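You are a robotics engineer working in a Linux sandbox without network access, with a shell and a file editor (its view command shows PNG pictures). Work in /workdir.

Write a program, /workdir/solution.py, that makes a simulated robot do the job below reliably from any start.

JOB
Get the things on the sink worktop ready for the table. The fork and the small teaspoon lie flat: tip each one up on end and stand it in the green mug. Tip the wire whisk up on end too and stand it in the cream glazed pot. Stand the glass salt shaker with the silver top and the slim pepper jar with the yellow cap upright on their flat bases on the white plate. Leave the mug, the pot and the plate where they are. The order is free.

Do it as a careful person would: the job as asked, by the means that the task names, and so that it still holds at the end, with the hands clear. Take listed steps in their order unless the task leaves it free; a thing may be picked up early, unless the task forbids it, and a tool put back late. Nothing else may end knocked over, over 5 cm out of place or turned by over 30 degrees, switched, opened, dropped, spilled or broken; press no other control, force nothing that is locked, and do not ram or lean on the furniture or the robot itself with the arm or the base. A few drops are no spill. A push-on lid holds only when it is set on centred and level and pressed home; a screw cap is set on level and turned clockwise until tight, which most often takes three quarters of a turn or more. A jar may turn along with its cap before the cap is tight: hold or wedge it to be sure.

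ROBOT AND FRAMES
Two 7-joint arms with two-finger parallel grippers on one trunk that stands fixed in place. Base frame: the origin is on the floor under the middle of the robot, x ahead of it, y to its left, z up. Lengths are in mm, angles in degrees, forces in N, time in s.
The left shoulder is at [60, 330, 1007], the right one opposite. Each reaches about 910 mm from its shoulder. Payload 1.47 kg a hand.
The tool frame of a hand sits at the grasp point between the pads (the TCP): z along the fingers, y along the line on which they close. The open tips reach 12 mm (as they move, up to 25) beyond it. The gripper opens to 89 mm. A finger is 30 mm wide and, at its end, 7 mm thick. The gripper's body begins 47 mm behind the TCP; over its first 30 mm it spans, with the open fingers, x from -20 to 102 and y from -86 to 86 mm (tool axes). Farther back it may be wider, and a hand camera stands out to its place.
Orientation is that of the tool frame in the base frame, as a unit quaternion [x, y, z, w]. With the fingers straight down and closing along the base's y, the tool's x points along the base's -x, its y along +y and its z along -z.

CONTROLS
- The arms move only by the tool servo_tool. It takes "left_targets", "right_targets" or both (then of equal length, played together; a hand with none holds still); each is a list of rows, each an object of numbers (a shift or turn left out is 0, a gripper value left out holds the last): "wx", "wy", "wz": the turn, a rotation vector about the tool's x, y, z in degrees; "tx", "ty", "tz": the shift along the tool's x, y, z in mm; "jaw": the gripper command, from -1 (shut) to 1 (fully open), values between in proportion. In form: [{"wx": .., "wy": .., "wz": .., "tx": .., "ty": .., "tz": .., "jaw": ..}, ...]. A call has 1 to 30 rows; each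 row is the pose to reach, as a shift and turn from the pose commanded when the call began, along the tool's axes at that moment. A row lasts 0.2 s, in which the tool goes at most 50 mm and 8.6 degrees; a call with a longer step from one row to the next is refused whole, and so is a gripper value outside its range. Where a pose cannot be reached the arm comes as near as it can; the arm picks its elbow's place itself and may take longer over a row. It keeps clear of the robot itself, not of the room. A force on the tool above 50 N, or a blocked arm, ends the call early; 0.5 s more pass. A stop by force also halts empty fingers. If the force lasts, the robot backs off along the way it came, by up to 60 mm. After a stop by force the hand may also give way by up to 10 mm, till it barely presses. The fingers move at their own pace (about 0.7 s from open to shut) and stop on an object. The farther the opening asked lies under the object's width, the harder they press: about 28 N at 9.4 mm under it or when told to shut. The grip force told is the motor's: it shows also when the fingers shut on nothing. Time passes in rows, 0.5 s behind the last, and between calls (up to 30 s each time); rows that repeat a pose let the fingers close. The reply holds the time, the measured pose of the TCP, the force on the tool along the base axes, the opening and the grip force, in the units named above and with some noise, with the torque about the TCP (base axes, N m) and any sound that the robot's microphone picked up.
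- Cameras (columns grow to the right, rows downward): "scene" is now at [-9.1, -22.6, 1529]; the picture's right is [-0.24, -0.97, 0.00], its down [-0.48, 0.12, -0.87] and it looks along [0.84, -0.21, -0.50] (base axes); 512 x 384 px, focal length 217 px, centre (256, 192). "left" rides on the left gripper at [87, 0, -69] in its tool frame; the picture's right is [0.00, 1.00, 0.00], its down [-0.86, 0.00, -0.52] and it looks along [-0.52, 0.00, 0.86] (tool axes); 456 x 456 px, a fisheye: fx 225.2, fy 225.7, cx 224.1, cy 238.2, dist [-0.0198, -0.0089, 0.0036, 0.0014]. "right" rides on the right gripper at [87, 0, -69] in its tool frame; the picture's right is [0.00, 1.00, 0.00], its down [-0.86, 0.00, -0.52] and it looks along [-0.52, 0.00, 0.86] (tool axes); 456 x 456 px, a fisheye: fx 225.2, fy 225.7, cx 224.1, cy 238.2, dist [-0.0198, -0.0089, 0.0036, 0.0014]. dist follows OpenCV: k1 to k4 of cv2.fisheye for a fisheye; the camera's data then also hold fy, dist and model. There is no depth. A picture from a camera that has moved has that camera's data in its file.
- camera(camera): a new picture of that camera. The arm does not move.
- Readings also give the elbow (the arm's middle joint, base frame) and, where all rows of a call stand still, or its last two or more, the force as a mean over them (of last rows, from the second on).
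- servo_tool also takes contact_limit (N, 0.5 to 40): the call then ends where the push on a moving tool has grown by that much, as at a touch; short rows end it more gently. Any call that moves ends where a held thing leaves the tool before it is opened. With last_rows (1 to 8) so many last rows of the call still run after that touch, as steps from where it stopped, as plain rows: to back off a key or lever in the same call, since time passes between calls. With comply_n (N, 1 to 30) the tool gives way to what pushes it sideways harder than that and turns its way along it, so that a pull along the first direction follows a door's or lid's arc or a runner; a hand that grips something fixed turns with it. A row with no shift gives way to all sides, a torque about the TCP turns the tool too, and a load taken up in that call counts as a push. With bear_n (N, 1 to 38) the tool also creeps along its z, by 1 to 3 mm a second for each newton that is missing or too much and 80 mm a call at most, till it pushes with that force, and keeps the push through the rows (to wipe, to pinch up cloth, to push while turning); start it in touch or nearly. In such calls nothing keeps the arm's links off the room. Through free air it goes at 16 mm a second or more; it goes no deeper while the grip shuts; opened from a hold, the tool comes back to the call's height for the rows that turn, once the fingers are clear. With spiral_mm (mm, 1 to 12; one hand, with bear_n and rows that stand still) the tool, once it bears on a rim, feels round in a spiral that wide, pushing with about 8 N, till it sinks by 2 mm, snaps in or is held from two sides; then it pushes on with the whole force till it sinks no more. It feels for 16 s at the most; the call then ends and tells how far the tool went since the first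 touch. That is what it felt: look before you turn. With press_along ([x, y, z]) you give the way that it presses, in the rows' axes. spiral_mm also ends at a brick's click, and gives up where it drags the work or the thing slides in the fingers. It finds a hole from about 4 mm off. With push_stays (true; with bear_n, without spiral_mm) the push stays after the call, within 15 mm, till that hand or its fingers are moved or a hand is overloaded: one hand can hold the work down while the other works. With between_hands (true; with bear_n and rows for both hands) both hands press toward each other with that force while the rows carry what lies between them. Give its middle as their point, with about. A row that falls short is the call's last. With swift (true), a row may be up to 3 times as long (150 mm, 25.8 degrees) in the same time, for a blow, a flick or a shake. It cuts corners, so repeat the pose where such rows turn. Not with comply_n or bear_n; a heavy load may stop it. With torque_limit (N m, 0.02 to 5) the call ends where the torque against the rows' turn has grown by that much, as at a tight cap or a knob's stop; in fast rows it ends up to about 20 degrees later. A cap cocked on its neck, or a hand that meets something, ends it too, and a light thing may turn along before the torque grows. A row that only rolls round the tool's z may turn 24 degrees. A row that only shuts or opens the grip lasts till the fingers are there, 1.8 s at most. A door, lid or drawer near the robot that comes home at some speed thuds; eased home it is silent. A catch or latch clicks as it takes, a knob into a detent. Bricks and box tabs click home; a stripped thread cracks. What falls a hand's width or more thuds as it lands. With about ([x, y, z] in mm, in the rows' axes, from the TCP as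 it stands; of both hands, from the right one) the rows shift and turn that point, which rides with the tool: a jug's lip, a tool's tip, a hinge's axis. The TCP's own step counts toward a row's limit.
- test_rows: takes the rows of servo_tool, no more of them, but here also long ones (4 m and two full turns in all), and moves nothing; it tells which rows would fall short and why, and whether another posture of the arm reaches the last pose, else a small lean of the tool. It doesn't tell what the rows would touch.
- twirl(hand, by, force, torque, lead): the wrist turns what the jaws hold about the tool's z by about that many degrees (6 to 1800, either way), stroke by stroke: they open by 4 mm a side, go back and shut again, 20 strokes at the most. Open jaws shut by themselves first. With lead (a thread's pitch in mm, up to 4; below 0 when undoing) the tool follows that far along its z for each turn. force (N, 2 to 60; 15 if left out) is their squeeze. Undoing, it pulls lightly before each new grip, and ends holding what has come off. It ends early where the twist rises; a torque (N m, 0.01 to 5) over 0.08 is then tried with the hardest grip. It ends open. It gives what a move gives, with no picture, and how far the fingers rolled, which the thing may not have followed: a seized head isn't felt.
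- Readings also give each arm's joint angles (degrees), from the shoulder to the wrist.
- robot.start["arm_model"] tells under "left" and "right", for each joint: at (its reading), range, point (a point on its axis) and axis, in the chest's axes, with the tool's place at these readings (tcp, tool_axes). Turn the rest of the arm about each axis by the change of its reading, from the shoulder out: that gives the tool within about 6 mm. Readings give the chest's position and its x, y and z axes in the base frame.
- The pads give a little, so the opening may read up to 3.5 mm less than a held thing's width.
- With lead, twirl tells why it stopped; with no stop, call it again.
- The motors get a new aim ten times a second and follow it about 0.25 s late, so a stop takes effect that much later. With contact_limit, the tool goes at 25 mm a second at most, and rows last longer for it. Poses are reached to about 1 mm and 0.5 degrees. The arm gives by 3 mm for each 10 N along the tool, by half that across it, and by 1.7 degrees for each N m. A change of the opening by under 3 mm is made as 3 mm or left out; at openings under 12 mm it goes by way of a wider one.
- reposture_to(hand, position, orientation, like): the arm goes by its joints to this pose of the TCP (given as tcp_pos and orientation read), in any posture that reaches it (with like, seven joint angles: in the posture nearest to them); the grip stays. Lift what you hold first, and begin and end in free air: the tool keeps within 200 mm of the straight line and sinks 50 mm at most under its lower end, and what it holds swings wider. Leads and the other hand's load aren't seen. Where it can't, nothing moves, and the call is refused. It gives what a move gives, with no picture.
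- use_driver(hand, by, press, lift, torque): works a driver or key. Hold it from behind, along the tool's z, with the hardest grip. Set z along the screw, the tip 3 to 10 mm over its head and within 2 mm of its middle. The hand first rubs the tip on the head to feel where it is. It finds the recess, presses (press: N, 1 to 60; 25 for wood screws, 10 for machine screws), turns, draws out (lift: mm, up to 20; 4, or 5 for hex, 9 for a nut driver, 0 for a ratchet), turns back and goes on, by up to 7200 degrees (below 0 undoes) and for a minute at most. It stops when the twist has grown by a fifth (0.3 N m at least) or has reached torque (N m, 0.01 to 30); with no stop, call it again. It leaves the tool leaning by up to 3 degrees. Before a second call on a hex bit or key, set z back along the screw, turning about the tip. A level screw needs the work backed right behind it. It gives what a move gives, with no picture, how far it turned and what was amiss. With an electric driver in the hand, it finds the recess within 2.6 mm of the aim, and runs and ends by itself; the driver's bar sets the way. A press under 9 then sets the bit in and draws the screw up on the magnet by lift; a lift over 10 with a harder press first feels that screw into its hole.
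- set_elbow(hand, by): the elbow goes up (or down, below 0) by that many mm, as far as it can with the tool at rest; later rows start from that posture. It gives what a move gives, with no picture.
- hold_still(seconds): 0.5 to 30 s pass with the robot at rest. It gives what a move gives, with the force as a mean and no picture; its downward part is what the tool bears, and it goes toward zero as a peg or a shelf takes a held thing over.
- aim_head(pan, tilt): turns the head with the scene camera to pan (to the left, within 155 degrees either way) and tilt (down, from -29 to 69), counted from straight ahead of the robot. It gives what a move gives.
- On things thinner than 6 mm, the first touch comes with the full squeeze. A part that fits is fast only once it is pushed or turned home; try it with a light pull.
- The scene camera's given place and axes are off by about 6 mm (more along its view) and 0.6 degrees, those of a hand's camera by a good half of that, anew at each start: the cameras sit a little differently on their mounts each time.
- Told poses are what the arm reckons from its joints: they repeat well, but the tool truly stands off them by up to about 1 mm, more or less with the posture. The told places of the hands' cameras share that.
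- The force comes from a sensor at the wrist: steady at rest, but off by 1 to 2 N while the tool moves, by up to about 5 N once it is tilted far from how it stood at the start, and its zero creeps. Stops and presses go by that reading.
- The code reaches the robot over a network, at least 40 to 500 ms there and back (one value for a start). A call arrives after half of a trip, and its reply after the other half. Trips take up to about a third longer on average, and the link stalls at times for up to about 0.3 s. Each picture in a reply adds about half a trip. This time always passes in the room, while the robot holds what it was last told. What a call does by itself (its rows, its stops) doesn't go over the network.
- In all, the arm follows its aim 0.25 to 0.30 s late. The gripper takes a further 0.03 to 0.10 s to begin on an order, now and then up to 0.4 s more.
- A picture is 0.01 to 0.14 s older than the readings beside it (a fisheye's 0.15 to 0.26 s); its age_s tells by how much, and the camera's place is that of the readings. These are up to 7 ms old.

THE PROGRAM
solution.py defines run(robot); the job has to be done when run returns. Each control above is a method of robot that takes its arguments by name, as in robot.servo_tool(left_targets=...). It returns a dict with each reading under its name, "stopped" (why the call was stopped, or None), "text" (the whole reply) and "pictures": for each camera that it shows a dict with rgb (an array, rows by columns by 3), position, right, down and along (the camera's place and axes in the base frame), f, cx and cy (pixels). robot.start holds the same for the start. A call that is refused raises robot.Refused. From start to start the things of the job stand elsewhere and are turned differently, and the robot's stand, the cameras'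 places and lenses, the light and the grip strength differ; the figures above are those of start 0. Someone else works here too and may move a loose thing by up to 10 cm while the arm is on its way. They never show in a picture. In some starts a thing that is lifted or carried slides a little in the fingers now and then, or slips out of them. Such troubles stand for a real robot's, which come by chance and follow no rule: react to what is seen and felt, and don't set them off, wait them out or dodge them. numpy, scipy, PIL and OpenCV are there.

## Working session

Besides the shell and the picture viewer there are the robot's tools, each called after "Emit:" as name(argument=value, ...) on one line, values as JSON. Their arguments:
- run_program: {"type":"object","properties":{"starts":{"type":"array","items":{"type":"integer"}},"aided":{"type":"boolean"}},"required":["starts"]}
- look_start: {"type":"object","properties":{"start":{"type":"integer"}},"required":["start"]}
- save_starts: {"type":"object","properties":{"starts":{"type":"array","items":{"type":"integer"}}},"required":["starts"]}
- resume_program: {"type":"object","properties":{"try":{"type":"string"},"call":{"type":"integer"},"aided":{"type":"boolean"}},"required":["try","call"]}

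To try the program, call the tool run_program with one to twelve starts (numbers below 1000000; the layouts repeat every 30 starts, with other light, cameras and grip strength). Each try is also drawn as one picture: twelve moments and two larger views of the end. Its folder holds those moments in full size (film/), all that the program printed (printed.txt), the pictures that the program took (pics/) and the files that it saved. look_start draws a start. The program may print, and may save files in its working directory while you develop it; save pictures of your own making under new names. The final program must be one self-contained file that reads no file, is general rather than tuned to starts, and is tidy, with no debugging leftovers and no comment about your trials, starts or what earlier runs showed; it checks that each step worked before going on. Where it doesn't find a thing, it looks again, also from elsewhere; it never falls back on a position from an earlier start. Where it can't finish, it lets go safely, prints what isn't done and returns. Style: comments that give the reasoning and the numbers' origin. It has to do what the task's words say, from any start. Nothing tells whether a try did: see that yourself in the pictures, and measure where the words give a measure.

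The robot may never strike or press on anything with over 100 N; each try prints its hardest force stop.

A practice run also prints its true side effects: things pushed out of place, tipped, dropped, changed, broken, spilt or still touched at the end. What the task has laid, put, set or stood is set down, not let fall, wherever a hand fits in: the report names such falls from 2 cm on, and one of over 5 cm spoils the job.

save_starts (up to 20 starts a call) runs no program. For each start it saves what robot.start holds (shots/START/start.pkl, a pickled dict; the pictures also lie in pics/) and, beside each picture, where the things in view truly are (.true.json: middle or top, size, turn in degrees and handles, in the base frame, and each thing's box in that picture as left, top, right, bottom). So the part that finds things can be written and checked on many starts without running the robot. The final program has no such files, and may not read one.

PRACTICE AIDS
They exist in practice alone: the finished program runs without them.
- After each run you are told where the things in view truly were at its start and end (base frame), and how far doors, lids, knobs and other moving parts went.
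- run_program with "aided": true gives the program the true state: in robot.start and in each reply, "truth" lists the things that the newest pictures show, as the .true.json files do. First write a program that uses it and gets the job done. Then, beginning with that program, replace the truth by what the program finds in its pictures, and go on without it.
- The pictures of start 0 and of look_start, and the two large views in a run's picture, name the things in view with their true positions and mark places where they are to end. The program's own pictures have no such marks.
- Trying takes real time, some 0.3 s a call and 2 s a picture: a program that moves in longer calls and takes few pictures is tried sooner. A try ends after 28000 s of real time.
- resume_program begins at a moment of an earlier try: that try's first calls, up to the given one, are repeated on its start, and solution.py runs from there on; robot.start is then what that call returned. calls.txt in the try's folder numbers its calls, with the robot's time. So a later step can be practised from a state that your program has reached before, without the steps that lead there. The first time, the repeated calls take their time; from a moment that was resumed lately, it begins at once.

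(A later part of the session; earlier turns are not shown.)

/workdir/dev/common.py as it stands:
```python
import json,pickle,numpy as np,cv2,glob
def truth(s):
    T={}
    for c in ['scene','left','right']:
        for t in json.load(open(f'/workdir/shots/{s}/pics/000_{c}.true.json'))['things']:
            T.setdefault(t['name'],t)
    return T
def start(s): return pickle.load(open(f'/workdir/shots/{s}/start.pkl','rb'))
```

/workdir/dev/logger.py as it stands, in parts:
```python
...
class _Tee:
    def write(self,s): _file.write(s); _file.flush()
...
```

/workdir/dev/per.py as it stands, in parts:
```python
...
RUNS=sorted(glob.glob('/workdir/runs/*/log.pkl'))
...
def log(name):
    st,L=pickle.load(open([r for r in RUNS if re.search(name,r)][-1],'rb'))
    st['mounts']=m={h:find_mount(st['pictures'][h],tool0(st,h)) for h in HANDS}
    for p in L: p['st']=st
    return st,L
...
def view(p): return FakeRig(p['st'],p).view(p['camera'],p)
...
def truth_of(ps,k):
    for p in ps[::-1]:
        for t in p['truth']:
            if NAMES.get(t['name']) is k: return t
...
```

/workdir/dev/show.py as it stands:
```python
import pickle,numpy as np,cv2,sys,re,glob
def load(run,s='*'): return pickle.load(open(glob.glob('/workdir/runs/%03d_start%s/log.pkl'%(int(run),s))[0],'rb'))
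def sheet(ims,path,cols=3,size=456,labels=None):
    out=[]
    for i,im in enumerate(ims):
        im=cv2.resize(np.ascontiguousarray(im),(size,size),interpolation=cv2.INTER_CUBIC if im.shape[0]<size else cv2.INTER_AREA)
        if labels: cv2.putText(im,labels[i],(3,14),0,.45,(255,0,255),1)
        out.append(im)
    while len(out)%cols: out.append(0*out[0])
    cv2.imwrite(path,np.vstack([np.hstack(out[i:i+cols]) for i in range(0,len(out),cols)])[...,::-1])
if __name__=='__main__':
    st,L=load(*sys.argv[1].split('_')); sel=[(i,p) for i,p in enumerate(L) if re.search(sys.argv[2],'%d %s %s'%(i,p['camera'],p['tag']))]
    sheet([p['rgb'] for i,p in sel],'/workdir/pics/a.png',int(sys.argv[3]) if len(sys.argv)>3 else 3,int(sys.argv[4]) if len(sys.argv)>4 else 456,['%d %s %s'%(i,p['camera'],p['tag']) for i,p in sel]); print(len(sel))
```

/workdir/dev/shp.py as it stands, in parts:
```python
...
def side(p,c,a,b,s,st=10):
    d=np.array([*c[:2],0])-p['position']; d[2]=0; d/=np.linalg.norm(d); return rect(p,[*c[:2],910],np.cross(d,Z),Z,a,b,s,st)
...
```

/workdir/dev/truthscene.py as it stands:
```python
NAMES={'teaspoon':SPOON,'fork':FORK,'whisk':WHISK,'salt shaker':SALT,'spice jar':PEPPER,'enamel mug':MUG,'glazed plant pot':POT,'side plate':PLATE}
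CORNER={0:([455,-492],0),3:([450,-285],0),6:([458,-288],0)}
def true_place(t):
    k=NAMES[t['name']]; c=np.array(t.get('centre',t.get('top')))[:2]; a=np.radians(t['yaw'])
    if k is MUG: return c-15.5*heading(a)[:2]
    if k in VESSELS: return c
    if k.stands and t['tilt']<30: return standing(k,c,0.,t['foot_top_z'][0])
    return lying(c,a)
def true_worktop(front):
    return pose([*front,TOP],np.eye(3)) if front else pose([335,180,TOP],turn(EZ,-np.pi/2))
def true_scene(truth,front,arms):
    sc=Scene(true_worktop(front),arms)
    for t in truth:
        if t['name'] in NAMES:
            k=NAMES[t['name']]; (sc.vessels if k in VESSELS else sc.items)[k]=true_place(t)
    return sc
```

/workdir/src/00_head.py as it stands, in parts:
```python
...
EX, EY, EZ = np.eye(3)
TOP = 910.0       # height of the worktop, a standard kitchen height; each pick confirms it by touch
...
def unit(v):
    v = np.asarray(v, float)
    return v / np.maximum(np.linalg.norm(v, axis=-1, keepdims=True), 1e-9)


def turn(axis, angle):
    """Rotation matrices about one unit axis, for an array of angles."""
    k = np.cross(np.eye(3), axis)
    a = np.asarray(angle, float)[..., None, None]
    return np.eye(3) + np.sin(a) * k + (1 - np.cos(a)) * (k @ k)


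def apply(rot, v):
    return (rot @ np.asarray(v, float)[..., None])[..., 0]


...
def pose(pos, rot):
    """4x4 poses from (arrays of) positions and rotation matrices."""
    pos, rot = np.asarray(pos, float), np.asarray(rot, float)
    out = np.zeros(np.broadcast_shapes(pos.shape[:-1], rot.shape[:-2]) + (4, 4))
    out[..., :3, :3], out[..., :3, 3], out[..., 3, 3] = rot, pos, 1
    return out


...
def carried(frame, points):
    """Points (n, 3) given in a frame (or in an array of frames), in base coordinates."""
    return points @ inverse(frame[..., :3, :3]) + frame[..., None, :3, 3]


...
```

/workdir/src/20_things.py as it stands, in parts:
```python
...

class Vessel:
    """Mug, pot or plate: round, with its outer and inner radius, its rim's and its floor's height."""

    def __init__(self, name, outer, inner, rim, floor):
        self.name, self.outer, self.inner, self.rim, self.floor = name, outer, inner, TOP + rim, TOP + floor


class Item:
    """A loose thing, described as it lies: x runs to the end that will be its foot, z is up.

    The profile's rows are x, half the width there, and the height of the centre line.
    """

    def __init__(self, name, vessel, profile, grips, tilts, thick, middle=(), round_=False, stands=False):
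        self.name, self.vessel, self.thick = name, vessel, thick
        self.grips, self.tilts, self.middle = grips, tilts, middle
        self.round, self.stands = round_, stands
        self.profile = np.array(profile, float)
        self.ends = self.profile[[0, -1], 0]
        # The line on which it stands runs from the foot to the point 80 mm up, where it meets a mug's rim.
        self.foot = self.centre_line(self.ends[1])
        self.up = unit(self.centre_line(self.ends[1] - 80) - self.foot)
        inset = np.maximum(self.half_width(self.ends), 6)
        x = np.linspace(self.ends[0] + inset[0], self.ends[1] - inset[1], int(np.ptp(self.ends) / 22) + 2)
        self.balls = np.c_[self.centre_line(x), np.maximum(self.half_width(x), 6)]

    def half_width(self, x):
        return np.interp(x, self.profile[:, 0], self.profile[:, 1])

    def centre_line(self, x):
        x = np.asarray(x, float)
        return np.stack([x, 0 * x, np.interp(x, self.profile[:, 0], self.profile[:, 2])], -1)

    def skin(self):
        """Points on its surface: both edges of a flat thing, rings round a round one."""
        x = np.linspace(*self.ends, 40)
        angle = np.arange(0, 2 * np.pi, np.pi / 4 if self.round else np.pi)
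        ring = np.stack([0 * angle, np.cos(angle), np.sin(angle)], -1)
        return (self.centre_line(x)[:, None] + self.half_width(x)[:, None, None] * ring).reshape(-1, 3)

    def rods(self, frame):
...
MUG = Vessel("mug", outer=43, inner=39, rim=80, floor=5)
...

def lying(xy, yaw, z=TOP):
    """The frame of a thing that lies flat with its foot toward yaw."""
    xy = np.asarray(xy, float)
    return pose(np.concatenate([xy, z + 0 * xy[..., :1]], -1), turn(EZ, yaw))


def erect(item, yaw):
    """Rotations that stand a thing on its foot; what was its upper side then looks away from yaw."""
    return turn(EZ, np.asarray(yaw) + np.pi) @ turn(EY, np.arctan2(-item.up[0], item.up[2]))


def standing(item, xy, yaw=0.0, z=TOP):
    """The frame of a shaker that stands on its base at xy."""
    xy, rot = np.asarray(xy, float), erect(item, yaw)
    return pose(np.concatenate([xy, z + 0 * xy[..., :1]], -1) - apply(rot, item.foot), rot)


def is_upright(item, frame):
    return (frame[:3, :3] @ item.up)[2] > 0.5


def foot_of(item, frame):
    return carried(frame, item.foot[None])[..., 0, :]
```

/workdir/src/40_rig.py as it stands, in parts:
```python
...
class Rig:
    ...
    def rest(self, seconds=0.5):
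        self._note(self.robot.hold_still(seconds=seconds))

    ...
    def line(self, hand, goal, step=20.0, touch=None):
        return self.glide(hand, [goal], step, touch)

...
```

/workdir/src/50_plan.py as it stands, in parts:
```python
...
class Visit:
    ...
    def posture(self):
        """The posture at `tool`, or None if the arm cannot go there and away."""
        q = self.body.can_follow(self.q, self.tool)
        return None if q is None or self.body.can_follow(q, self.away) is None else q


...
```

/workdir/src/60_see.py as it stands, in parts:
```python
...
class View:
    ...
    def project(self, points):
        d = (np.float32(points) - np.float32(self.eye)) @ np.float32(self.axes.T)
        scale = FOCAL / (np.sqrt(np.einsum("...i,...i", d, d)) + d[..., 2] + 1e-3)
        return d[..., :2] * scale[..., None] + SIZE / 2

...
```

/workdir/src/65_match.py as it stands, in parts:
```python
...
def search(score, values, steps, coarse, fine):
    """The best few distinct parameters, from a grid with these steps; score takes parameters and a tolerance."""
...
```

```bash
cd /workdir; cut -c1-150 runs/023_start315/full.txt | grep -v 'watch\|moved' | awk '/^  \[/{printf "%s",$0; next}{print}' | sed 's/   */ /g' | head -120
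```

```text
 [0] left survey t=20 [1] left survey t=24 [2] left survey t=32 [3] right survey t=40 *pot 0->1 seek 0.36/1.0 err [-1. -1.]
 *mug 0->1 seek 0.29/0.9 err [-5. -3.]
 *plate 0->1 seek 0.50/1.0 err [ 0. -0.]
 *pepper jar 0->1 seek 0.39/1.0 err [-1. -1.]
 *whisk 0->0 seek 0.08/1.0 
 *salt shaker 0->1 seek 0.31/0.9 err [-2. 1.]
 *fork 0->1 seek 0.21/1.0 err [ 6. -1. -0.]
 *teaspoon 0->1 seek 0.15/0.7 err [ 169. -157. 71.] BAD
 [4] right close pot t=59 *pot 1->2 stay 0.21/0.9 seek 0.22/0.9 err [-1. 0.]
 [5] right close mug t=68 *mug 1->2 stay 0.31/0.9 seek 0.32/0.9 err [-4. -0.]
 [6] right close plate t=76 *plate 1->2 stay 0.50/1.0 seek 0.51/1.0 err [0. 1.]
 [7] right close pepper jar t=85 *pepper jar 1->2 stay 0.41/0.9 seek 0.42/0.9 err [-0. 1.]
 [8] right sweep whisk t=90 *whisk 0->1 seek 0.29/1.0 err [-2. 4. 1.]
 [9] right close whisk t=97 *whisk 1->2 stay 0.23/1.0 seek 0.23/1.0 err [-2. 3. 1.]
 [10] right close salt shaker t=102 *salt shaker 1->2 stay 0.30/0.8 seek 0.29/0.8 err [-1. 1.]
 [11] right close fork t=106 *fork 1->2 stay 0.27/1.0 seek 0.27/1.0 err [3. 0. 0.]
 [12] right close teaspoon t=110 *teaspoon 1->1 stay 0.03/0.2 seek 0.04/0.1 err [ 169. -157. 71.] BAD
 [13] right close teaspoon t=114 *teaspoon 1->1 stay 0.01/0.1 seek 0.03/0.1 err [ 169. -157. 71.] BAD
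 [14] right close teaspoon t=120 *teaspoon 1->1 stay 0.00/0.0 seek 0.00/0.0 err [ 169. -157. 71.] BAD
 [15] right close teaspoon t=125 *teaspoon 1->1 stay 0.00/0.0 seek 0.01/0.0 err [ 169. -157. 71.] BAD
 [16] right close teaspoon t=129 *teaspoon 1->1 stay 0.03/0.1 seek 0.04/0.2 err [ 169. -157. 71.] BAD
 [17] right sweep teaspoon t=133 *teaspoon 1->1 stay 0.00/0.0 seek 0.03/0.4 err [ 169. -157. 71.] BAD
 [18] right close teaspoon t=138 *teaspoon 1->1 stay 0.02/0.2 seek 0.03/0.2 err [ 169. -157. 71.] BAD
 [19] right close teaspoon t=143 *teaspoon 1->1 stay 0.00/0.0 seek -0.01/0.7 err [ 169. -157. 71.] BAD
 [20] right close teaspoon t=148 *teaspoon 1->1 stay 0.00/0.0 seek 0.02/0.3 err [ 169. -157. 71.] BAD
 [21] right close teaspoon t=152 *teaspoon 1->1 stay 0.00/0.0 seek 0.02/0.1 err [ 169. -157. 71.] BAD
 [22] right close teaspoon t=157 *teaspoon 1->1 stay 0.03/0.1 seek 0.03/0.1 err [ 169. -157. 71.] BAD
 [23] right sweep teaspoon t=162 *teaspoon 1->1 stay 0.00/0.0 seek 0.03/0.1 err [ 169. -157. 71.] BAD
 [24] right close teaspoon t=167 *teaspoon 1->1 stay 0.00/0.0 seek 0.03/0.1 err [ 169. -157. 71.] BAD
 [25] right close teaspoon t=172 *teaspoon 1->1 stay -0.01/0.1 seek 0.01/0.1 err [ 169. -157. 71.] BAD
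 [26] right close teaspoon t=177 *teaspoon 1->1 stay 0.00/0.0 seek 0.04/0.1 err [ 169. -157. 71.] BAD
 [27] right close teaspoon t=182 *teaspoon 1->1 stay 0.04/0.1 seek 0.04/0.4 err [ 169. -157. 71.] BAD
 [28] right close teaspoon t=186 *teaspoon 1->1 stay 0.01/0.1 seek 0.03/0.2 err [ 169. -157. 71.] BAD
 [29] left sweep teaspoon t=196 *teaspoon 1->1 stay 0.00/0.0 seek 0.02/0.1 err [ 169. -157. 71.] BAD
 [30] left close teaspoon t=201 *teaspoon 1->1 stay 0.00/0.2 seek 0.04/0.1 err [ 169. -157. 71.] BAD
 [31] left close teaspoon t=206 *teaspoon 1->1 stay 0.00/0.1 seek 0.01/0.1 err [ 169. -157. 71.] BAD
 [32] left close teaspoon t=212 *teaspoon 1->1 stay 0.00/0.0 seek 0.02/0.0 err [ 169. -157. 71.] BAD
 [33] left close teaspoon t=217 *teaspoon 1->1 stay 0.03/0.2 seek 0.05/0.3 err [ 169. -157. 71.] BAD
 [34] right close teaspoon t=232 *teaspoon 1->1 stay -0.00/0.2 seek 0.03/0.1 err [ 169. -157. 71.] BAD
 [35] right sweep teaspoon t=238 *teaspoon 1->1 stay 0.00/0.0 seek 0.03/0.4 err [ 169. -157. 71.] BAD
 [36] right close teaspoon t=243 *teaspoon 1->1 stay -0.00/0.0 seek 0.00/0.0 err [ 169. -157. 71.] BAD
 [37] right close teaspoon t=248 *teaspoon 1->1 stay 0.00/0.0 seek 0.03/0.1 err [ 169. -157. 71.] BAD
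 [38] right close teaspoon t=254 *teaspoon 1->1 stay 0.01/0.1 seek 0.04/0.2 err [ 169. -157. 71.] BAD
 [39] right close teaspoon t=259 *teaspoon 1->1 stay 0.03/0.2 seek 0.03/0.1 err [ 169. -157. 71.] BAD
 [40] right close teaspoon t=263 *teaspoon 1->1 stay 0.00/0.0 seek 0.00/0.0 err [ 169. -157. 71.] BAD
 [41] right sweep teaspoon t=268 *teaspoon 1->1 stay 0.02/0.1 seek 0.02/0.2 err [ 169. -157. 71.] BAD
 [42] right close teaspoon t=274 *teaspoon 1->1 stay 0.00/0.0 seek 0.00/0.0 err [ 169. -157. 71.] BAD
 [43] right close teaspoon t=280 *teaspoon 1->1 stay 0.01/0.1 seek 0.02/0.1 err [ 169. -157. 71.] BAD
 [44] right close teaspoon t=284 *teaspoon 1->1 stay 0.02/0.2 seek 0.02/0.2 err [ 169. -157. 71.] BAD
 [45] right close teaspoon t=288 *teaspoon 1->1 stay 0.00/0.0 seek -0.04/0.8 err [ 169. -157. 71.] BAD
 [46] right close teaspoon t=294 *teaspoon 1->1 stay 0.03/0.1 seek 0.03/0.1 err [ 169. -157. 71.] BAD
 [47] right sweep teaspoon t=302 *teaspoon 1->1 stay 0.00/0.3 seek 0.01/0.1 err [ 169. -157. 71.] BAD
 [48] right close teaspoon t=306 *teaspoon 1->1 stay 0.01/0.1 seek 0.02/0.0 err [ 169. -157. 71.] BAD
 [49] right close teaspoon t=311 *teaspoon 1->1 stay 0.00/0.0 seek 0.01/0.1 err [ 169. -157. 71.] BAD
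 [50] right close teaspoon t=316 *teaspoon 1->1 stay 0.00/0.0 seek 0.03/0.5 err [ 169. -157. 71.] BAD
 [51] right close teaspoon t=322 *teaspoon 1->1 stay 0.03/0.1 seek 0.03/0.1 err [ 169. -157. 71.] BAD
 [52] right close teaspoon t=326 *teaspoon 1->1 stay 0.02/0.1 seek 0.03/0.2 err [ 169. -157. 71.] BAD
 [53] left sweep teaspoon t=338 *teaspoon 1->1 stay 0.00/0.0 seek 0.03/0.1 err [ 169. -157. 71.] BAD
 [54] left close teaspoon t=344 *teaspoon 1->1 stay 0.00/0.0 seek 0.03/0.5 err [ 169. -157. 71.] BAD
 [55] left close teaspoon t=349 *teaspoon 1->1 stay 0.00/0.0 seek 0.02/0.1 err [ 169. -157. 71.] BAD
 [56] right close teaspoon t=364 *teaspoon 1->1 stay 0.01/0.1 seek 0.05/0.2 err [ 169. -157. 71.] BAD
 [57] right close teaspoon t=369 *teaspoon 1->1 stay -0.00/0.2 seek 0.02/0.1 err [ 169. -157. 71.] BAD
 [58] right close teaspoon t=373 *teaspoon 1->1 stay 0.00/0.0 seek 0.00/0.0 err [ 169. -157. 71.] BAD
 [59] left sweep teaspoon t=386 *teaspoon 1->1 stay 0.00/0.0 seek 0.04/0.1 err [ 169. -157. 71.] BAD
 [60] left close teaspoon t=391 *teaspoon 1->1 stay 0.00/0.0 seek 0.09/0.8 err [ 169. -157. 71.] BAD
 [61] left close teaspoon t=395 *teaspoon 1->1 stay 0.00/0.0 seek 0.02/0.1 err [ 169. -157. 71.] BAD
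 [62] right close teaspoon t=408 *teaspoon 1->1 stay 0.04/0.1 seek 0.01/0.4 err [ 169. -157. 71.] BAD
 [63] right close teaspoon t=412 *teaspoon 1->1 stay -0.01/0.1 seek 0.03/0.1 err [ 169. -157. 71.] BAD
 [64] right close teaspoon t=417 *teaspoon 1->1 stay 0.00/0.0 seek 0.00/0.0 err [ 169. -157. 71.] BAD
 [65] right sweep teaspoon t=427 *teaspoon 1->1 stay 0.03/0.1 seek 0.07/0.2 err [ 169. -157. 71.] BAD
 [66] right close teaspoon t=435 *teaspoon 1->1 stay 0.00/0.0 seek 0.03/0.2 err [ 169. -157. 71.] BAD
 [67] right close teaspoon t=439 *teaspoon 1->1 stay 0.00/0.0 seek 0.00/0.0 err [ 169. -157. 71.] BAD
 [68] right close teaspoon t=448 *teaspoon 1->1 stay 0.02/0.1 seek 0.03/0.2 err [ 169. -157. 71.] BAD
 [69] right close teaspoon t=452 *teaspoon 1->1 stay 0.00/0.0 seek 0.00/0.0 err [ 169. -157. 71.] BAD
 [70] right close teaspoon t=456 *teaspoon 1->1 stay 0.04/0.3 seek 0.03/0.2 err [ 169. -157. 71.] BAD
 [71] right close mug t=463 *mug 1->2 stay 0.24/0.9 seek 0.24/0.9 err [-4. 1.]
 [72] right close teaspoon t=469 *teaspoon 1->1 stay 0.00/0.0 seek 0.04/0.1 err [ 169. -157. 71.] BAD
 [73] right close teaspoon t=474 *teaspoon 1->1 stay 0.00/0.0 seek 0.00/0.0 err [ 169. -157. 71.] BAD
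 [74] right close teaspoon t=482 *teaspoon 1->1 stay 0.01/0.1 seek 0.04/0.3 err [ 169. -157. 71.] BAD
 [75] right close teaspoon t=487 *teaspoon 1->1 stay 0.00/0.0 seek 0.00/0.0 err [ 169. -157. 71.] BAD
 [76] right close teaspoon t=491 *teaspoon 1->1 stay 0.03/0.2 seek 0.04/0.2 err [ 169. -157. 71.] BAD
 [77] right sweep teaspoon t=495 *teaspoon 1->1 stay 0.00/0.0 seek 0.02/0.2 err [ 169. -157. 71.] BAD
 [78] right close teaspoon t=501 *teaspoon 1->1 stay 0.00/0.0 seek 0.03/0.1 err [ 169. -157. 71.] BAD
 [79] right close teaspoon t=508 *teaspoon 1->1 stay 0.01/0.1 seek 0.05/0.2 err [ 169. -157. 71.] BAD
 [80] right close teaspoon t=512 *teaspoon 1->1 stay -0.01/0.1 seek 0.01/0.1 err [ 169. -157. 71.] BAD
 [81] right close teaspoon t=519 *teaspoon 1->1 stay 0.00/0.0 seek 0.00/0.0 err [ 169. -157. 71.] BAD
 [82] right close teaspoon t=527 *teaspoon 1->1 stay 0.04/0.2 seek 0.05/0.2 err [ 169. -157. 71.] BAD
 [83] right sweep teaspoon t=531 *teaspoon 1->1 stay 0.00/0.0 seek 0.03/0.1 err [ 169. -157. 71.] BAD
 [84] right close teaspoon t=535 *teaspoon 1->1 stay 0.02/0.1 seek 0.01/0.2 err [ 169. -157. 71.] BAD
 [85] right close teaspoon t=540 *teaspoon 1->1 stay 0.00/0.0 seek 0.00/0.0 err [ 169. -157. 71.] BAD
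 [86] right close teaspoon t=545 *teaspoon 1->1 stay 0.00/0.0 seek 0.02/0.1 err [ 169. -157. 71.] BAD
 [87] right close teaspoon t=551 *teaspoon 1->1 stay 0.03/0.2 seek 0.04/0.1 err [ 169. -157. 71.] BAD
 [88] right close teaspoon t=556 *teaspoon 1->1 stay 0.01/0.1 seek 0.04/0.1 err [ 169. -157. 71.] BAD
 [89] left sweep teaspoon t=564 *teaspoon 1->1 stay 0.00/0.0 seek 0.03/0.1 err [ 169. -157. 71.] BAD
 [90] left close teaspoon t=569 *teaspoon 1->1 stay 0.00/0.0 seek 0.04/0.3 err [ 169. -157. 71.] BAD
 [91] left close teaspoon t=574 *teaspoon 1->1 stay 0.00/0.0 seek 0.06/0.7 err [ 169. -157. 71.] BAD
 [92] right close teaspoon t=587 *teaspoon 1->1 stay 0.02/0.2 seek 0.03/0.1 err [ 169. -157. 71.] BAD
 [93] right close teaspoon t=591 *teaspoon 1->1 stay 0.01/0.2 seek 0.02/0.2 err [ 169. -157. 71.] BAD
 [94] right close teaspoon t=594 *teaspoon 1->1 stay 0.00/0.0 seek 0.03/0.1 err [ 169. -157. 71.] BAD
 [95] right sweep teaspoon t=603 *teaspoon 1->1 stay 0.00/0.0 seek 0.02/0.2 err [ 169. -157. 71.] BAD
 [96] right close teaspoon t=607 *teaspoon 1->1 stay 0.00/0.0 seek 0.04/0.1 err [ 169. -157. 71.] BAD
 [97] right close teaspoon t=613 *teaspoon 1->1 stay 0.02/0.2 seek 0.04/0.2 err [ 169. -157. 71.] BAD
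 [98] right close teaspoon t=617 *teaspoon 1->1 stay 0.02/0.1 seek 0.01/0.1 err [ 169. -157. 71.] BAD
 [99] right close teaspoon t=622 *teaspoon 1->1 stay 0.01/0.0 seek 0.03/0.1 err [ 169. -157. 71.] BAD
 [100] right close teaspoon t=626 *teaspoon 1->1 stay 0.00/0.0 seek 0.00/0.0 err [ 169. -157. 71.] BAD
 [101] right sweep teaspoon t=631 *teaspoon 1->1 stay 0.01/0.1 seek 0.02/0.1 err [ 169. -157. 71.] BAD
 [102] right close teaspoon t=638 *teaspoon 1->1 stay 0.00/0.0 seek 0.00/0.0 err [ 169. -157. 71.] BAD
 [103] right close teaspoon t=644 *teaspoon 1->1 stay 0.01/0.1 seek 0.03/0.1 err [ 169. -157. 71.] BAD
 [104] right close teaspoon t=648 *teaspoon 1->1 stay 0.02/0.2 seek 0.02/0.2 err [ 169. -157. 71.] BAD
 [105] right close teaspoon t=654 *teaspoon 1->1 stay 0.00/0.0 seek 0.00/0.0 err [ 169. -157. 71.] BAD
 [106] right close teaspoon t=660 *teaspoon 1->1 stay 0.01/0.1 seek 0.03/0.2 err [ 169. -157. 71.] BAD
 [107] right sweep teaspoon t=667 *teaspoon 1->1 stay 0.00/0.0 seek 0.01/0.2 err [ 169. -157. 71.] BAD
 [108] right close teaspoon t=672 *teaspoon 1->1 stay -0.01/0.1 seek -0.03/0.7 err [ 169. -157. 71.] BAD
 [109] right close teaspoon t=678 *teaspoon 1->1 stay -0.00/0.1 seek 0.03/0.3 err [ 169. -157. 71.] BAD
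 [110] right close teaspoon t=685 *teaspoon 1->1 stay 0.00/0.0 seek 0.02/0.1 err [ 169. -157. 71.] BAD
 [111] right close teaspoon t=690 *teaspoon 1->1 stay 0.02/0.3 seek 0.02/0.1 err [ 169. -157. 71.] BAD
 [112] right close teaspoon t=694 *teaspoon 1->1 stay -0.00/0.4 seek 0.03/0.2 err [ 169. -157. 71.] BAD
 [113] left sweep teaspoon t=708 *teaspoon 1->1 stay 0.00/0.0 seek 0.03/0.3 err [ 169. -157. 71.] BAD
 [114] left close teaspoon t=712 *teaspoon 1->1 stay 0.01/0.2 seek 0.06/0.2 err [ 169. -157. 71.] BAD
 [115] left close teaspoon t=717 *teaspoon 1->1 stay 0.00/0.0 seek -0.02/0.6 err [ 169. -157. 71.] BAD
```

```bash
cd /workdir/dev; cat t_plan.py lib.py guard.py; ls ../shots | tr '\n' ' '; cd ..; for r in runs/02[023]*; do grep -H -A3 'slipped out' $r/full.txt | grep -c slipped | sed "s|^|$r |"; done | grep -v ' 0$'
```

```text
from common import *; import lib,time,sys; exec(lib.source('79')); exec(open('truthscene.py').read())
np.set_printoptions(precision=0,suppress=True,linewidth=170)
class R0:
    def __init__(s,d): s.start=d
for s in map(int,sys.argv[1:]):
    d=start(s); rig=Rig(R0(d)); sc=true_scene(truth(s).values(),CORNER.get(s,[None])[0],rig.arms); out=[]
    out.append(str([(a.forward(sc.parked[h])[:3,3].round().tolist(),int(np.degrees(np.arccos(-a.forward(sc.parked[h])[2,2]))),int(sc.body(h,OPEN).gaps(sc.parked[h]).min())) for h,a in rig.arms.items()]))
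    for it in ITEMS:
      for n in range(3):
        t=time.time(); p=plan_transfer(sc,it) or plan_relay(sc,it)
        if p is None: out.append(it.name+' NONE'); del sc.items[it]; break
        c,tools=plan_carry(sc,it,p.grip,p.take.frame,p.take.posture,p.put)
        out.append('%s %s%s c%.1f n%d %.0fs'%(it.name[:2],p.hand[0],'' if p.vessel else ' RELAY',c,len(as_rows(tools,25)),time.time()-t))
        sc.items[it]=p.put.frame
        if p.vessel: sc.placed.add(it); break
    print(s,' | '.join(out),flush=True)
import glob
def source(upto='99'):
    return ''.join(open(f).read() for f in sorted(glob.glob('/workdir/src/*.py')) if f.split('/')[-1][:2]<=upto)
# ---- development only: end a run that takes too long
import signal as _signal, threading as _threading, os as _os, time as _time, sys as _sys
_guarded=run
def run(robot):
    def stop():
        print('GUARD: out of time'); _sys.stdout.flush(); _os._exit(3)
    t=_threading.Timer(4500,stop); t.daemon=True; t.start()
    try: _guarded(robot)
    finally: t.cancel()
0 1 10 11 12 13 14 15 16 17 18 19 2 20 21 22 23 24 25 26 27 28 29 3 4 5 6 7 8 9 runs/020_start302 1
runs/020_start304 1
runs/023_start311 1
runs/023_start317 1
runs/023_start319 2
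runs/023_start321 1
runs/023_start322 1
```

```bash
cd /workdir; for r in runs/02[023]*; do grep -B4 'slipped out' $r/full.txt | grep 'carried\|above' | tr '\n' ' ' | sed "s|^|${r:5} |;s/  */ /g"; grep 'slipped out' $r/full.txt; done; grep -h -B3 -A3 "not where" runs/023_start319/full.txt | cut -c1-150; grep -v '^ ' runs/023_start322/full.txt | cut -c1-100
```

```text
020_start302 carried 7 rows, raised None t 302.4 ~ [33] above w 0.0 ('in-hand off', array([-59.3, -11.6, 59.4]), 'tilt', 37, [893.0, 976.0]) the whisk slipped out
020_start304 carried 14 rows, raised None t 152.3 ~ [21] above w 0.0 ('in-hand off', array([-6.9, -3.8, 55.1]), 'tilt', 0, [910.0, 932.0]) the fork slipped out
023_start311 carried 10 rows, raised None t 108.0 ~ [15] above w 0.0 ('in-hand off', array([-7.8, 27.4, 49.6]), 'tilt', 176, [907.0, 929.0]) the teaspoon slipped out
023_start317 carried 5 rows, raised None t 113.3 ~ [17] above w 0.0 ('in-hand off', array([-47.6, -24. , 27.6]), 'tilt', 0, [910.0, 924.0]) the teaspoon slipped out
023_start319 carried 14 rows, raised None t 123.2 ~ [15] above w 0.0 ('in-hand off', array([-6.4, 34.6, 28.8]), 'tilt', 18, [906.0, 929.0]) carried 3 rows, raised None t 178.6 ~ [23] above w 0.0 ('in-hand off', array([-56.7, -10.2, 25.8]), 'tilt', 18, [906.0, 929.0]) the teaspoon slipped out
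the teaspoon slipped out
023_start321 carried 17 rows, raised None t 126.1 ~ [16] above w 0.0 ('in-hand off', array([-132.7, 70.7, 98.7]), 'tilt', 176, [907.0, 929.0]) the teaspoon slipped out
023_start322 carried 4 rows, raised None t 163.5 ~ [25] above w 0.0 ('in-hand off', array([-55.7, 6.1, 19.1]), 'tilt', 0, [910.0, 932.0]) the fork slipped out
  [27] left hover fork t=210
     *fork        2->3 stay 0.28/1.0 seek 0.30/1.0 err [-4. -1. -0.]
      DOUBT mug err [-3. -0.]
the mug is not where it was
  [28] left close mug t=216
     *mug         1->2 stay 0.35/1.0 seek 0.35/1.0 err [-3. -1.]
  [29] left close mug t=221
== teaspoon left  try 1 at [664.6 140.4 910. ] to [904.5  50.3 979.3] up [ -8.9 -33.   94. ] tool z 
== fork left  try 1 at [536.3 -90.1 910. ] to [ 931.3   97.  1007.2] up [33.   8.9 94. ] tool z [  -
the fork slipped out
== fork left  try 2 at [572.7 -72.8 910. ] to [ 929.9   97.  1007.2] up [33.   8.9 94. ] tool z [  -
the fork is not where it was
== whisk right  try 1 at [499.7  20.7 910. ] to [ 832.4 -156.3 1054.5] up [ 8.9 33.  94. ] tool z [ 
== salt shaker right  try 1 at [425.8 113.4 954.9] to [ 568.4 -295.6  960.9] up [  0.   0. 100.] too
== pepper jar right  try 1 at [ 406.4 -305.   961. ] to [ 492.2 -269.6  967. ] up [ -0.   0. 100.] t
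== fork left RELAY try 3 at [650.5 -86.4 910. ] to [617.   24.4 910. ] up [ 49.6  85.9 -12.9] tool z
== fork left  try 4 at [616.7  25.7 910. ] to [ 919.   112.7 1009.7] up [ 8.9 33.  94. ] tool z [  -
END clock 600.7 real 982 cpu 86
```

```bash
cd /workdir/dev; cat > t_watch.py <<'E'
from per import *
ims=[];lab=[]
for r in RUNS:
    if not re.search('023_',r): continue
    st,L=log(r); n=0
    for i,p in enumerate(L):
        if p['tag']=='watch mug' and n<4:
            n+=1
            t=truth_of(L[:i+1],MUG); fr=lying(true_place(t),0.); v=view(p)
            if n>2 and p['widths'][p['camera']]<50: continue
            uv=v.project(fr[:3,3]+[0,0,40]); h=45 if p['widths'][p['camera']]>50 else 150; k=200/2/h
            M=np.array([[k,0,100-k*uv[0]],[0,k,100-k*uv[1]]])
            a=cv2.warpAffine(np.clip(v.rgb*(0.6+0.4*v.free[...,None]),0,255).astype('u1'),M,(200,200),flags=cv2.INTER_CUBIC)
            ims.append(a); lab.append('%s %d %s'%(r[-11:-8],i,p['camera'][0]))
sheet(ims,'/workdir/pics/a.png',9,200,lab)
E
python3 t_watch.py
```

```text
(no output)
```

View /workdir/pics/a.png

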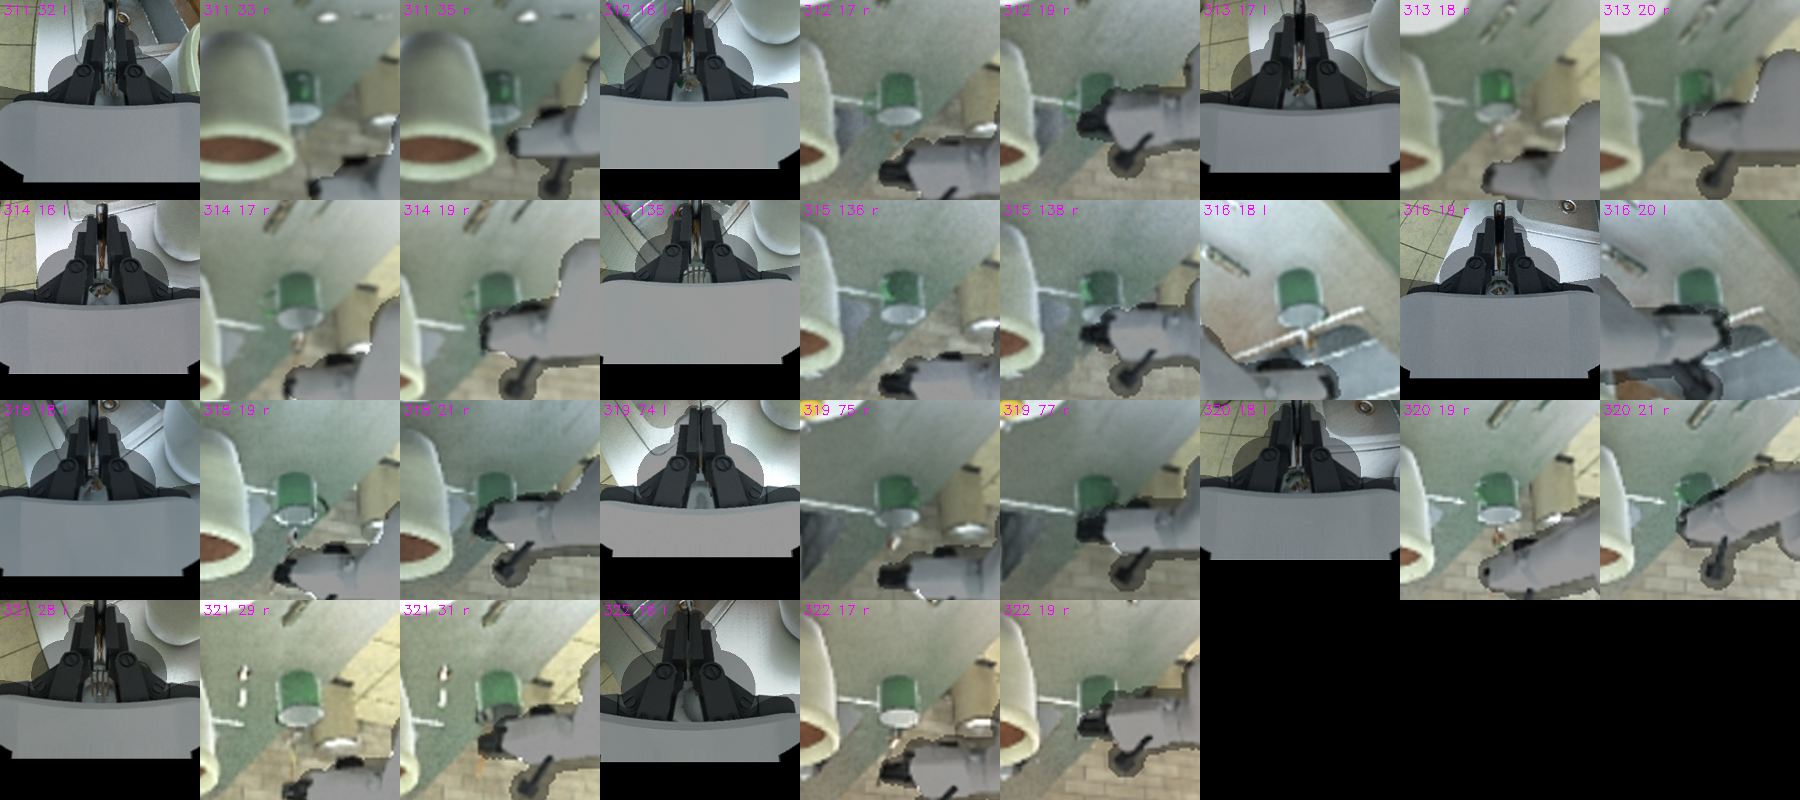

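```bash
cd /workdir; cp -r src old/src_v3; python3 - <<'E'
import re
def sub(f,a,b,n=1):
    s=open('/workdir/src/'+f).read(); assert s.count(a)>=1,(f,a); 
    if n==1: assert s.count(a)==1,(f,a,s.count(a))
    open('/workdir/src/'+f,'w').write(s.replace(a,b))
f='20_things.py'
s=open('/workdir/src/'+f).read()
head=s[:s.index('class Vessel')]
geom='''def lying(xy, yaw, z=TOP):
    """The frame of a thing that lies flat with its foot toward yaw."""
    xy = np.asarray(xy, float)
    return pose(np.concatenate([xy, z + 0 * xy[..., :1]], -1), turn(EZ, yaw))


def erect(item, yaw):
    """Rotations that stand a thing on its foot; what was its upper side then looks away from yaw."""
    return turn(EZ, np.asarray(yaw) + np.pi) @ turn(EY, np.arctan2(-item.up[0], item.up[2]))


def standing(item, xy, yaw=0.0, z=TOP):
    """The frame of a shaker that stands on its base at xy."""
    xy, rot = np.asarray(xy, float), erect(item, yaw)
    return pose(np.concatenate([xy, z + 0 * xy[..., :1]], -1) - apply(rot, item.foot), rot)


def face_down(item, supports):
    """The frame of a piece of cutlery that has turned over and rests on two points of its centre line."""
    a, b = item.centre_line(supports)
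    rot = turn(EX, np.pi) @ turn(EY, np.arctan2(b[2] - a[2], b[0] - a[0]))
    return pose((1.5 - rot[2] @ a) * EZ, rot)     # the sheet is 3 mm thick


def posture_of(thing, frame):
    """Which of its ways of resting a frame comes nearest to."""
    return max(thing.postures, key=lambda posture: posture[2, :3] @ frame[2, :3])


def is_upright(thing, frame):
    return (frame[:3, :3] @ thing.up)[2] > 0.5


def foot_of(item, frame):
    return carried(frame, item.foot[None])[..., 0, :]


'''
body='''class Vessel:
    """Mug, pot or plate: round, with its outer and inner radius, its rim's and its floor's height."""

    up, postures = EZ, [np.eye(4)]

    def __init__(self, name, outer, inner, rim, floor):
        self.name, self.outer, self.inner, self.rim, self.floor = name, outer, inner, TOP + rim, TOP + floor


class Item:
    """A loose thing, described as it lies: x runs to the end that will be its foot, z is up.

    The profile's rows are x, half the width there, and the height of the centre line. `grips` and `tilts`
    say where and how it is held to put it in its place; each group in `spare` serves to move it elsewhere.
    Flat cutlery names the x of its two `supports` when it lies face down.
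    """

    def __init__(self, name, vessel, profile, grips, tilts, spare, supports=None):
        self.name, self.vessel, self.grips, self.tilts, self.spare = name, vessel, grips, tilts, spare
        self.round, self.stands = supports is None, vessel is PLATE
        self.profile = np.array(profile, float)
        self.ends = self.profile[[0, -1], 0]
        # The line on which it stands runs from the foot to the point 80 mm up, where it meets a mug's rim.
        self.foot = self.centre_line(self.ends[1])
        self.up = unit(self.centre_line(self.ends[1] - 80) - self.foot)
        inset = np.maximum(self.half_width(self.ends), 6)
        x = np.linspace(self.ends[0] + inset[0], self.ends[1] - inset[1], int(np.ptp(self.ends) / 22) + 2)
        self.balls = np.c_[self.centre_line(x), np.maximum(self.half_width(x), 6)]
        # The frames in which it can rest at the origin, the usual one first.
        self.postures = [standing(self, (0, 0), z=0)] * self.stands + [np.eye(4)]
        if supports:
            self.postures.append(face_down(self, supports))

    def half_width(self, x):
        return np.interp(x, self.profile[:, 0], self.profile[:, 1])

    def centre_line(self, x):
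        x = np.asarray(x, float)
        return np.stack([x, 0 * x, np.interp(x, self.profile[:, 0], self.profile[:, 2])], -1)

    def skin(self):
        """Points on its surface: both edges of a flat thing, rings round a round one."""
        x = np.linspace(*self.ends, 40)
        angle = np.arange(0, 2 * np.pi, np.pi / 4 if self.round else np.pi)
        ring = np.stack([0 * angle, np.cos(angle), np.sin(angle)], -1)
        return (self.centre_line(x)[:, None] + self.half_width(x)[:, None, None] * ring).reshape(-1, 3)

    def rods(self, frame):
        """The thing as an obstacle: a rod for its upper half, and one for each half of the rest."""
        cuts = np.interp([0, 0.55, 0.75, 1], [0, 1], self.ends)
        rods = []
        for a, b in zip(cuts[:-1], cuts[1:]):
            radius = self.half_width(np.linspace(a, b, 6)).max()
            inset = 0.4 * radius
            ends = carried(frame, self.centre_line([a + inset, b - inset]))
            rods.append(np.r_[ends.ravel(), radius])
        return rods


# All sizes were measured in close pictures from above and from the side.
MUG = Vessel("mug", outer=43, inner=39, rim=80, floor=5)
POT = Vessel("pot", outer=107, inner=84, rim=215, floor=10)
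PLATE = Vessel("plate", outer=101, inner=58, rim=20, floor=6)
# Cutlery and whisk go in head first, held near the handle's end, so the hand stays above the rim.
SPOON = Item("teaspoon", MUG,
             [(-70, 3, 1.5), (-66, 4.5, 1.5), (-45, 4, 2), (-20, 3.2, 7), (10, 2.2, 13), (24, 2.2, 13), (28, 5, 12),
              (35, 11, 11), (48, 14, 10), (60, 11.5, 10), (67, 6, 10), (70, 0, 10)],
             grips=(-32, -38), tilts=(0, 8, -8), spare=[(8, -8, -30, -55), (48,)], supports=(24, 70))
FORK = Item("fork", MUG,
            [(-97, 3, 3), (-92, 5.5, 2), (-60, 5, 4), (-20, 3.3, 9), (5, 2.5, 13), (15, 3.5, 12), (25, 8, 10),
             (33, 11.5, 7), (50, 12.3, 2), (65, 12, 2), (80, 11.6, 10), (97, 11, 22)],
            grips=(-30, -45, -60), tilts=(0, 12, 24, -12), spare=[(-5, -35, -60, -85), (45, 75)], supports=(-97, 97))
WHISK = Item("whisk", POT,
             [(-145, 4, 9.5), (-134, 4, 10), (-133, 10.3, 10), (-19, 10.3, 17.6), (-18, 4, 17.7), (10, 8, 19.5),
              (40, 17, 21.5), (70, 24, 23.5), (95, 27, 25), (120, 24, 26.7), (138, 13, 28), (145, 0, 28.4)],
             grips=(-108, -118, -98), tilts=(0, 12, 24, 36, -12, -24), spare=[(-45, -80, -115, -28)])
SALT = Item("salt shaker", PLATE,
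            [(-44, 5, 17), (-40, 11, 17), (-34, 15, 17.5), (-22, 15, 18), (-10, 17.5, 18.5), (20, 20, 20), (44, 21, 21)],
            grips=(-12,), tilts=(15, 30, 45, 60, 0), spare=[(0, -12)])
PEPPER = Item("pepper jar", PLATE,
              [(-52, 19.5, 21.5), (-34, 19.5, 21.5), (-33, 17, 21.5), (-28, 17, 21.5), (-22, 21.5, 21.5), (51, 21.5, 21.5)],
              grips=(-12,), tilts=(15, 30, 45, 60, 0), spare=[(0, 25, -20)])
ITEMS = (SPOON, FORK, WHISK, SALT, PEPPER)
VESSELS = (MUG, POT, PLATE)
BY_SIZE = (POT, MUG, PLATE, PEPPER, WHISK, SALT, FORK, SPOON)


'''
open('/workdir/src/'+f,'w').write(head+geom+body)
E
grep -n "thick\|opening_for\|release_for\|\.middle\b" src/*.py | grep -v "^src/[0-4]" | cut -c1-170
```

```text
src/50_plan.py:93:BACK_OFF = 55.0   # the open fingers draw back this far, which frees the thickest thing
src/50_plan.py:100:def opening_for(item):
src/50_plan.py:102:    return item.thick + 26.0
src/50_plan.py:105:def release_for(item):
src/50_plan.py:107:    return item.thick + 14.0 if item.stands else opening_for(item)
src/50_plan.py:115:    reach = tip_reach(item.thick)
src/50_plan.py:121:    places, tilts = (item.middle, range(-48, 49, 12)) if anywhere else (item.grips, item.tilts)
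src/50_plan.py:124:    # A thin handle is pinched with the tips' lower corner on the worktop, a thick one about its axis.
src/50_plan.py:251:    body = scene.body(hand, opening_for(item), without=[item], bare=PLATE if on_plate else None)
src/50_plan.py:257:    body = scene.body(hand, release_for(item), without=[item], bare=vessel if vessel in (MUG, POT) else None)
src/50_plan.py:286:    hand = hand_balls(item.thick)
src/65_match.py:12:        self.strokes, self.middle, self.radius = [np.array(stroke, float) for stroke in strokes], middle, radius
src/65_match.py:98:    middles = carried(frames, np.float32(outline.middle[None]))[:, 0]
src/70_find.py:53:        to = carried(frame, outline.middle[None])[0] - view.eye
src/70_find.py:223:        super().__init__(self.whole.strokes, self.whole.middle, self.whole.radius)
src/80_job.py:100:            self.look_for(thing, carried(scene.frame_of(thing), outline.middle[None])[0], 170 + outline.radius, 4)
src/80_job.py:170:        self.scout.go(hand, visit.q, opening_for(item))
src/80_job.py:190:        rig.jaws(hand, opening_for(item))
src/80_job.py:201:        if not max(EMPTY, (item.thick - 6) * item.round) < rig.width(hand) < item.thick + 5:
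src/80_job.py:202:            rig.jaws(hand, opening_for(item))
src/80_job.py:245:        self.rig.jaws(hand, opening_for(item))
src/80_job.py:276:            rig.jaws(hand, release_for(item))
```

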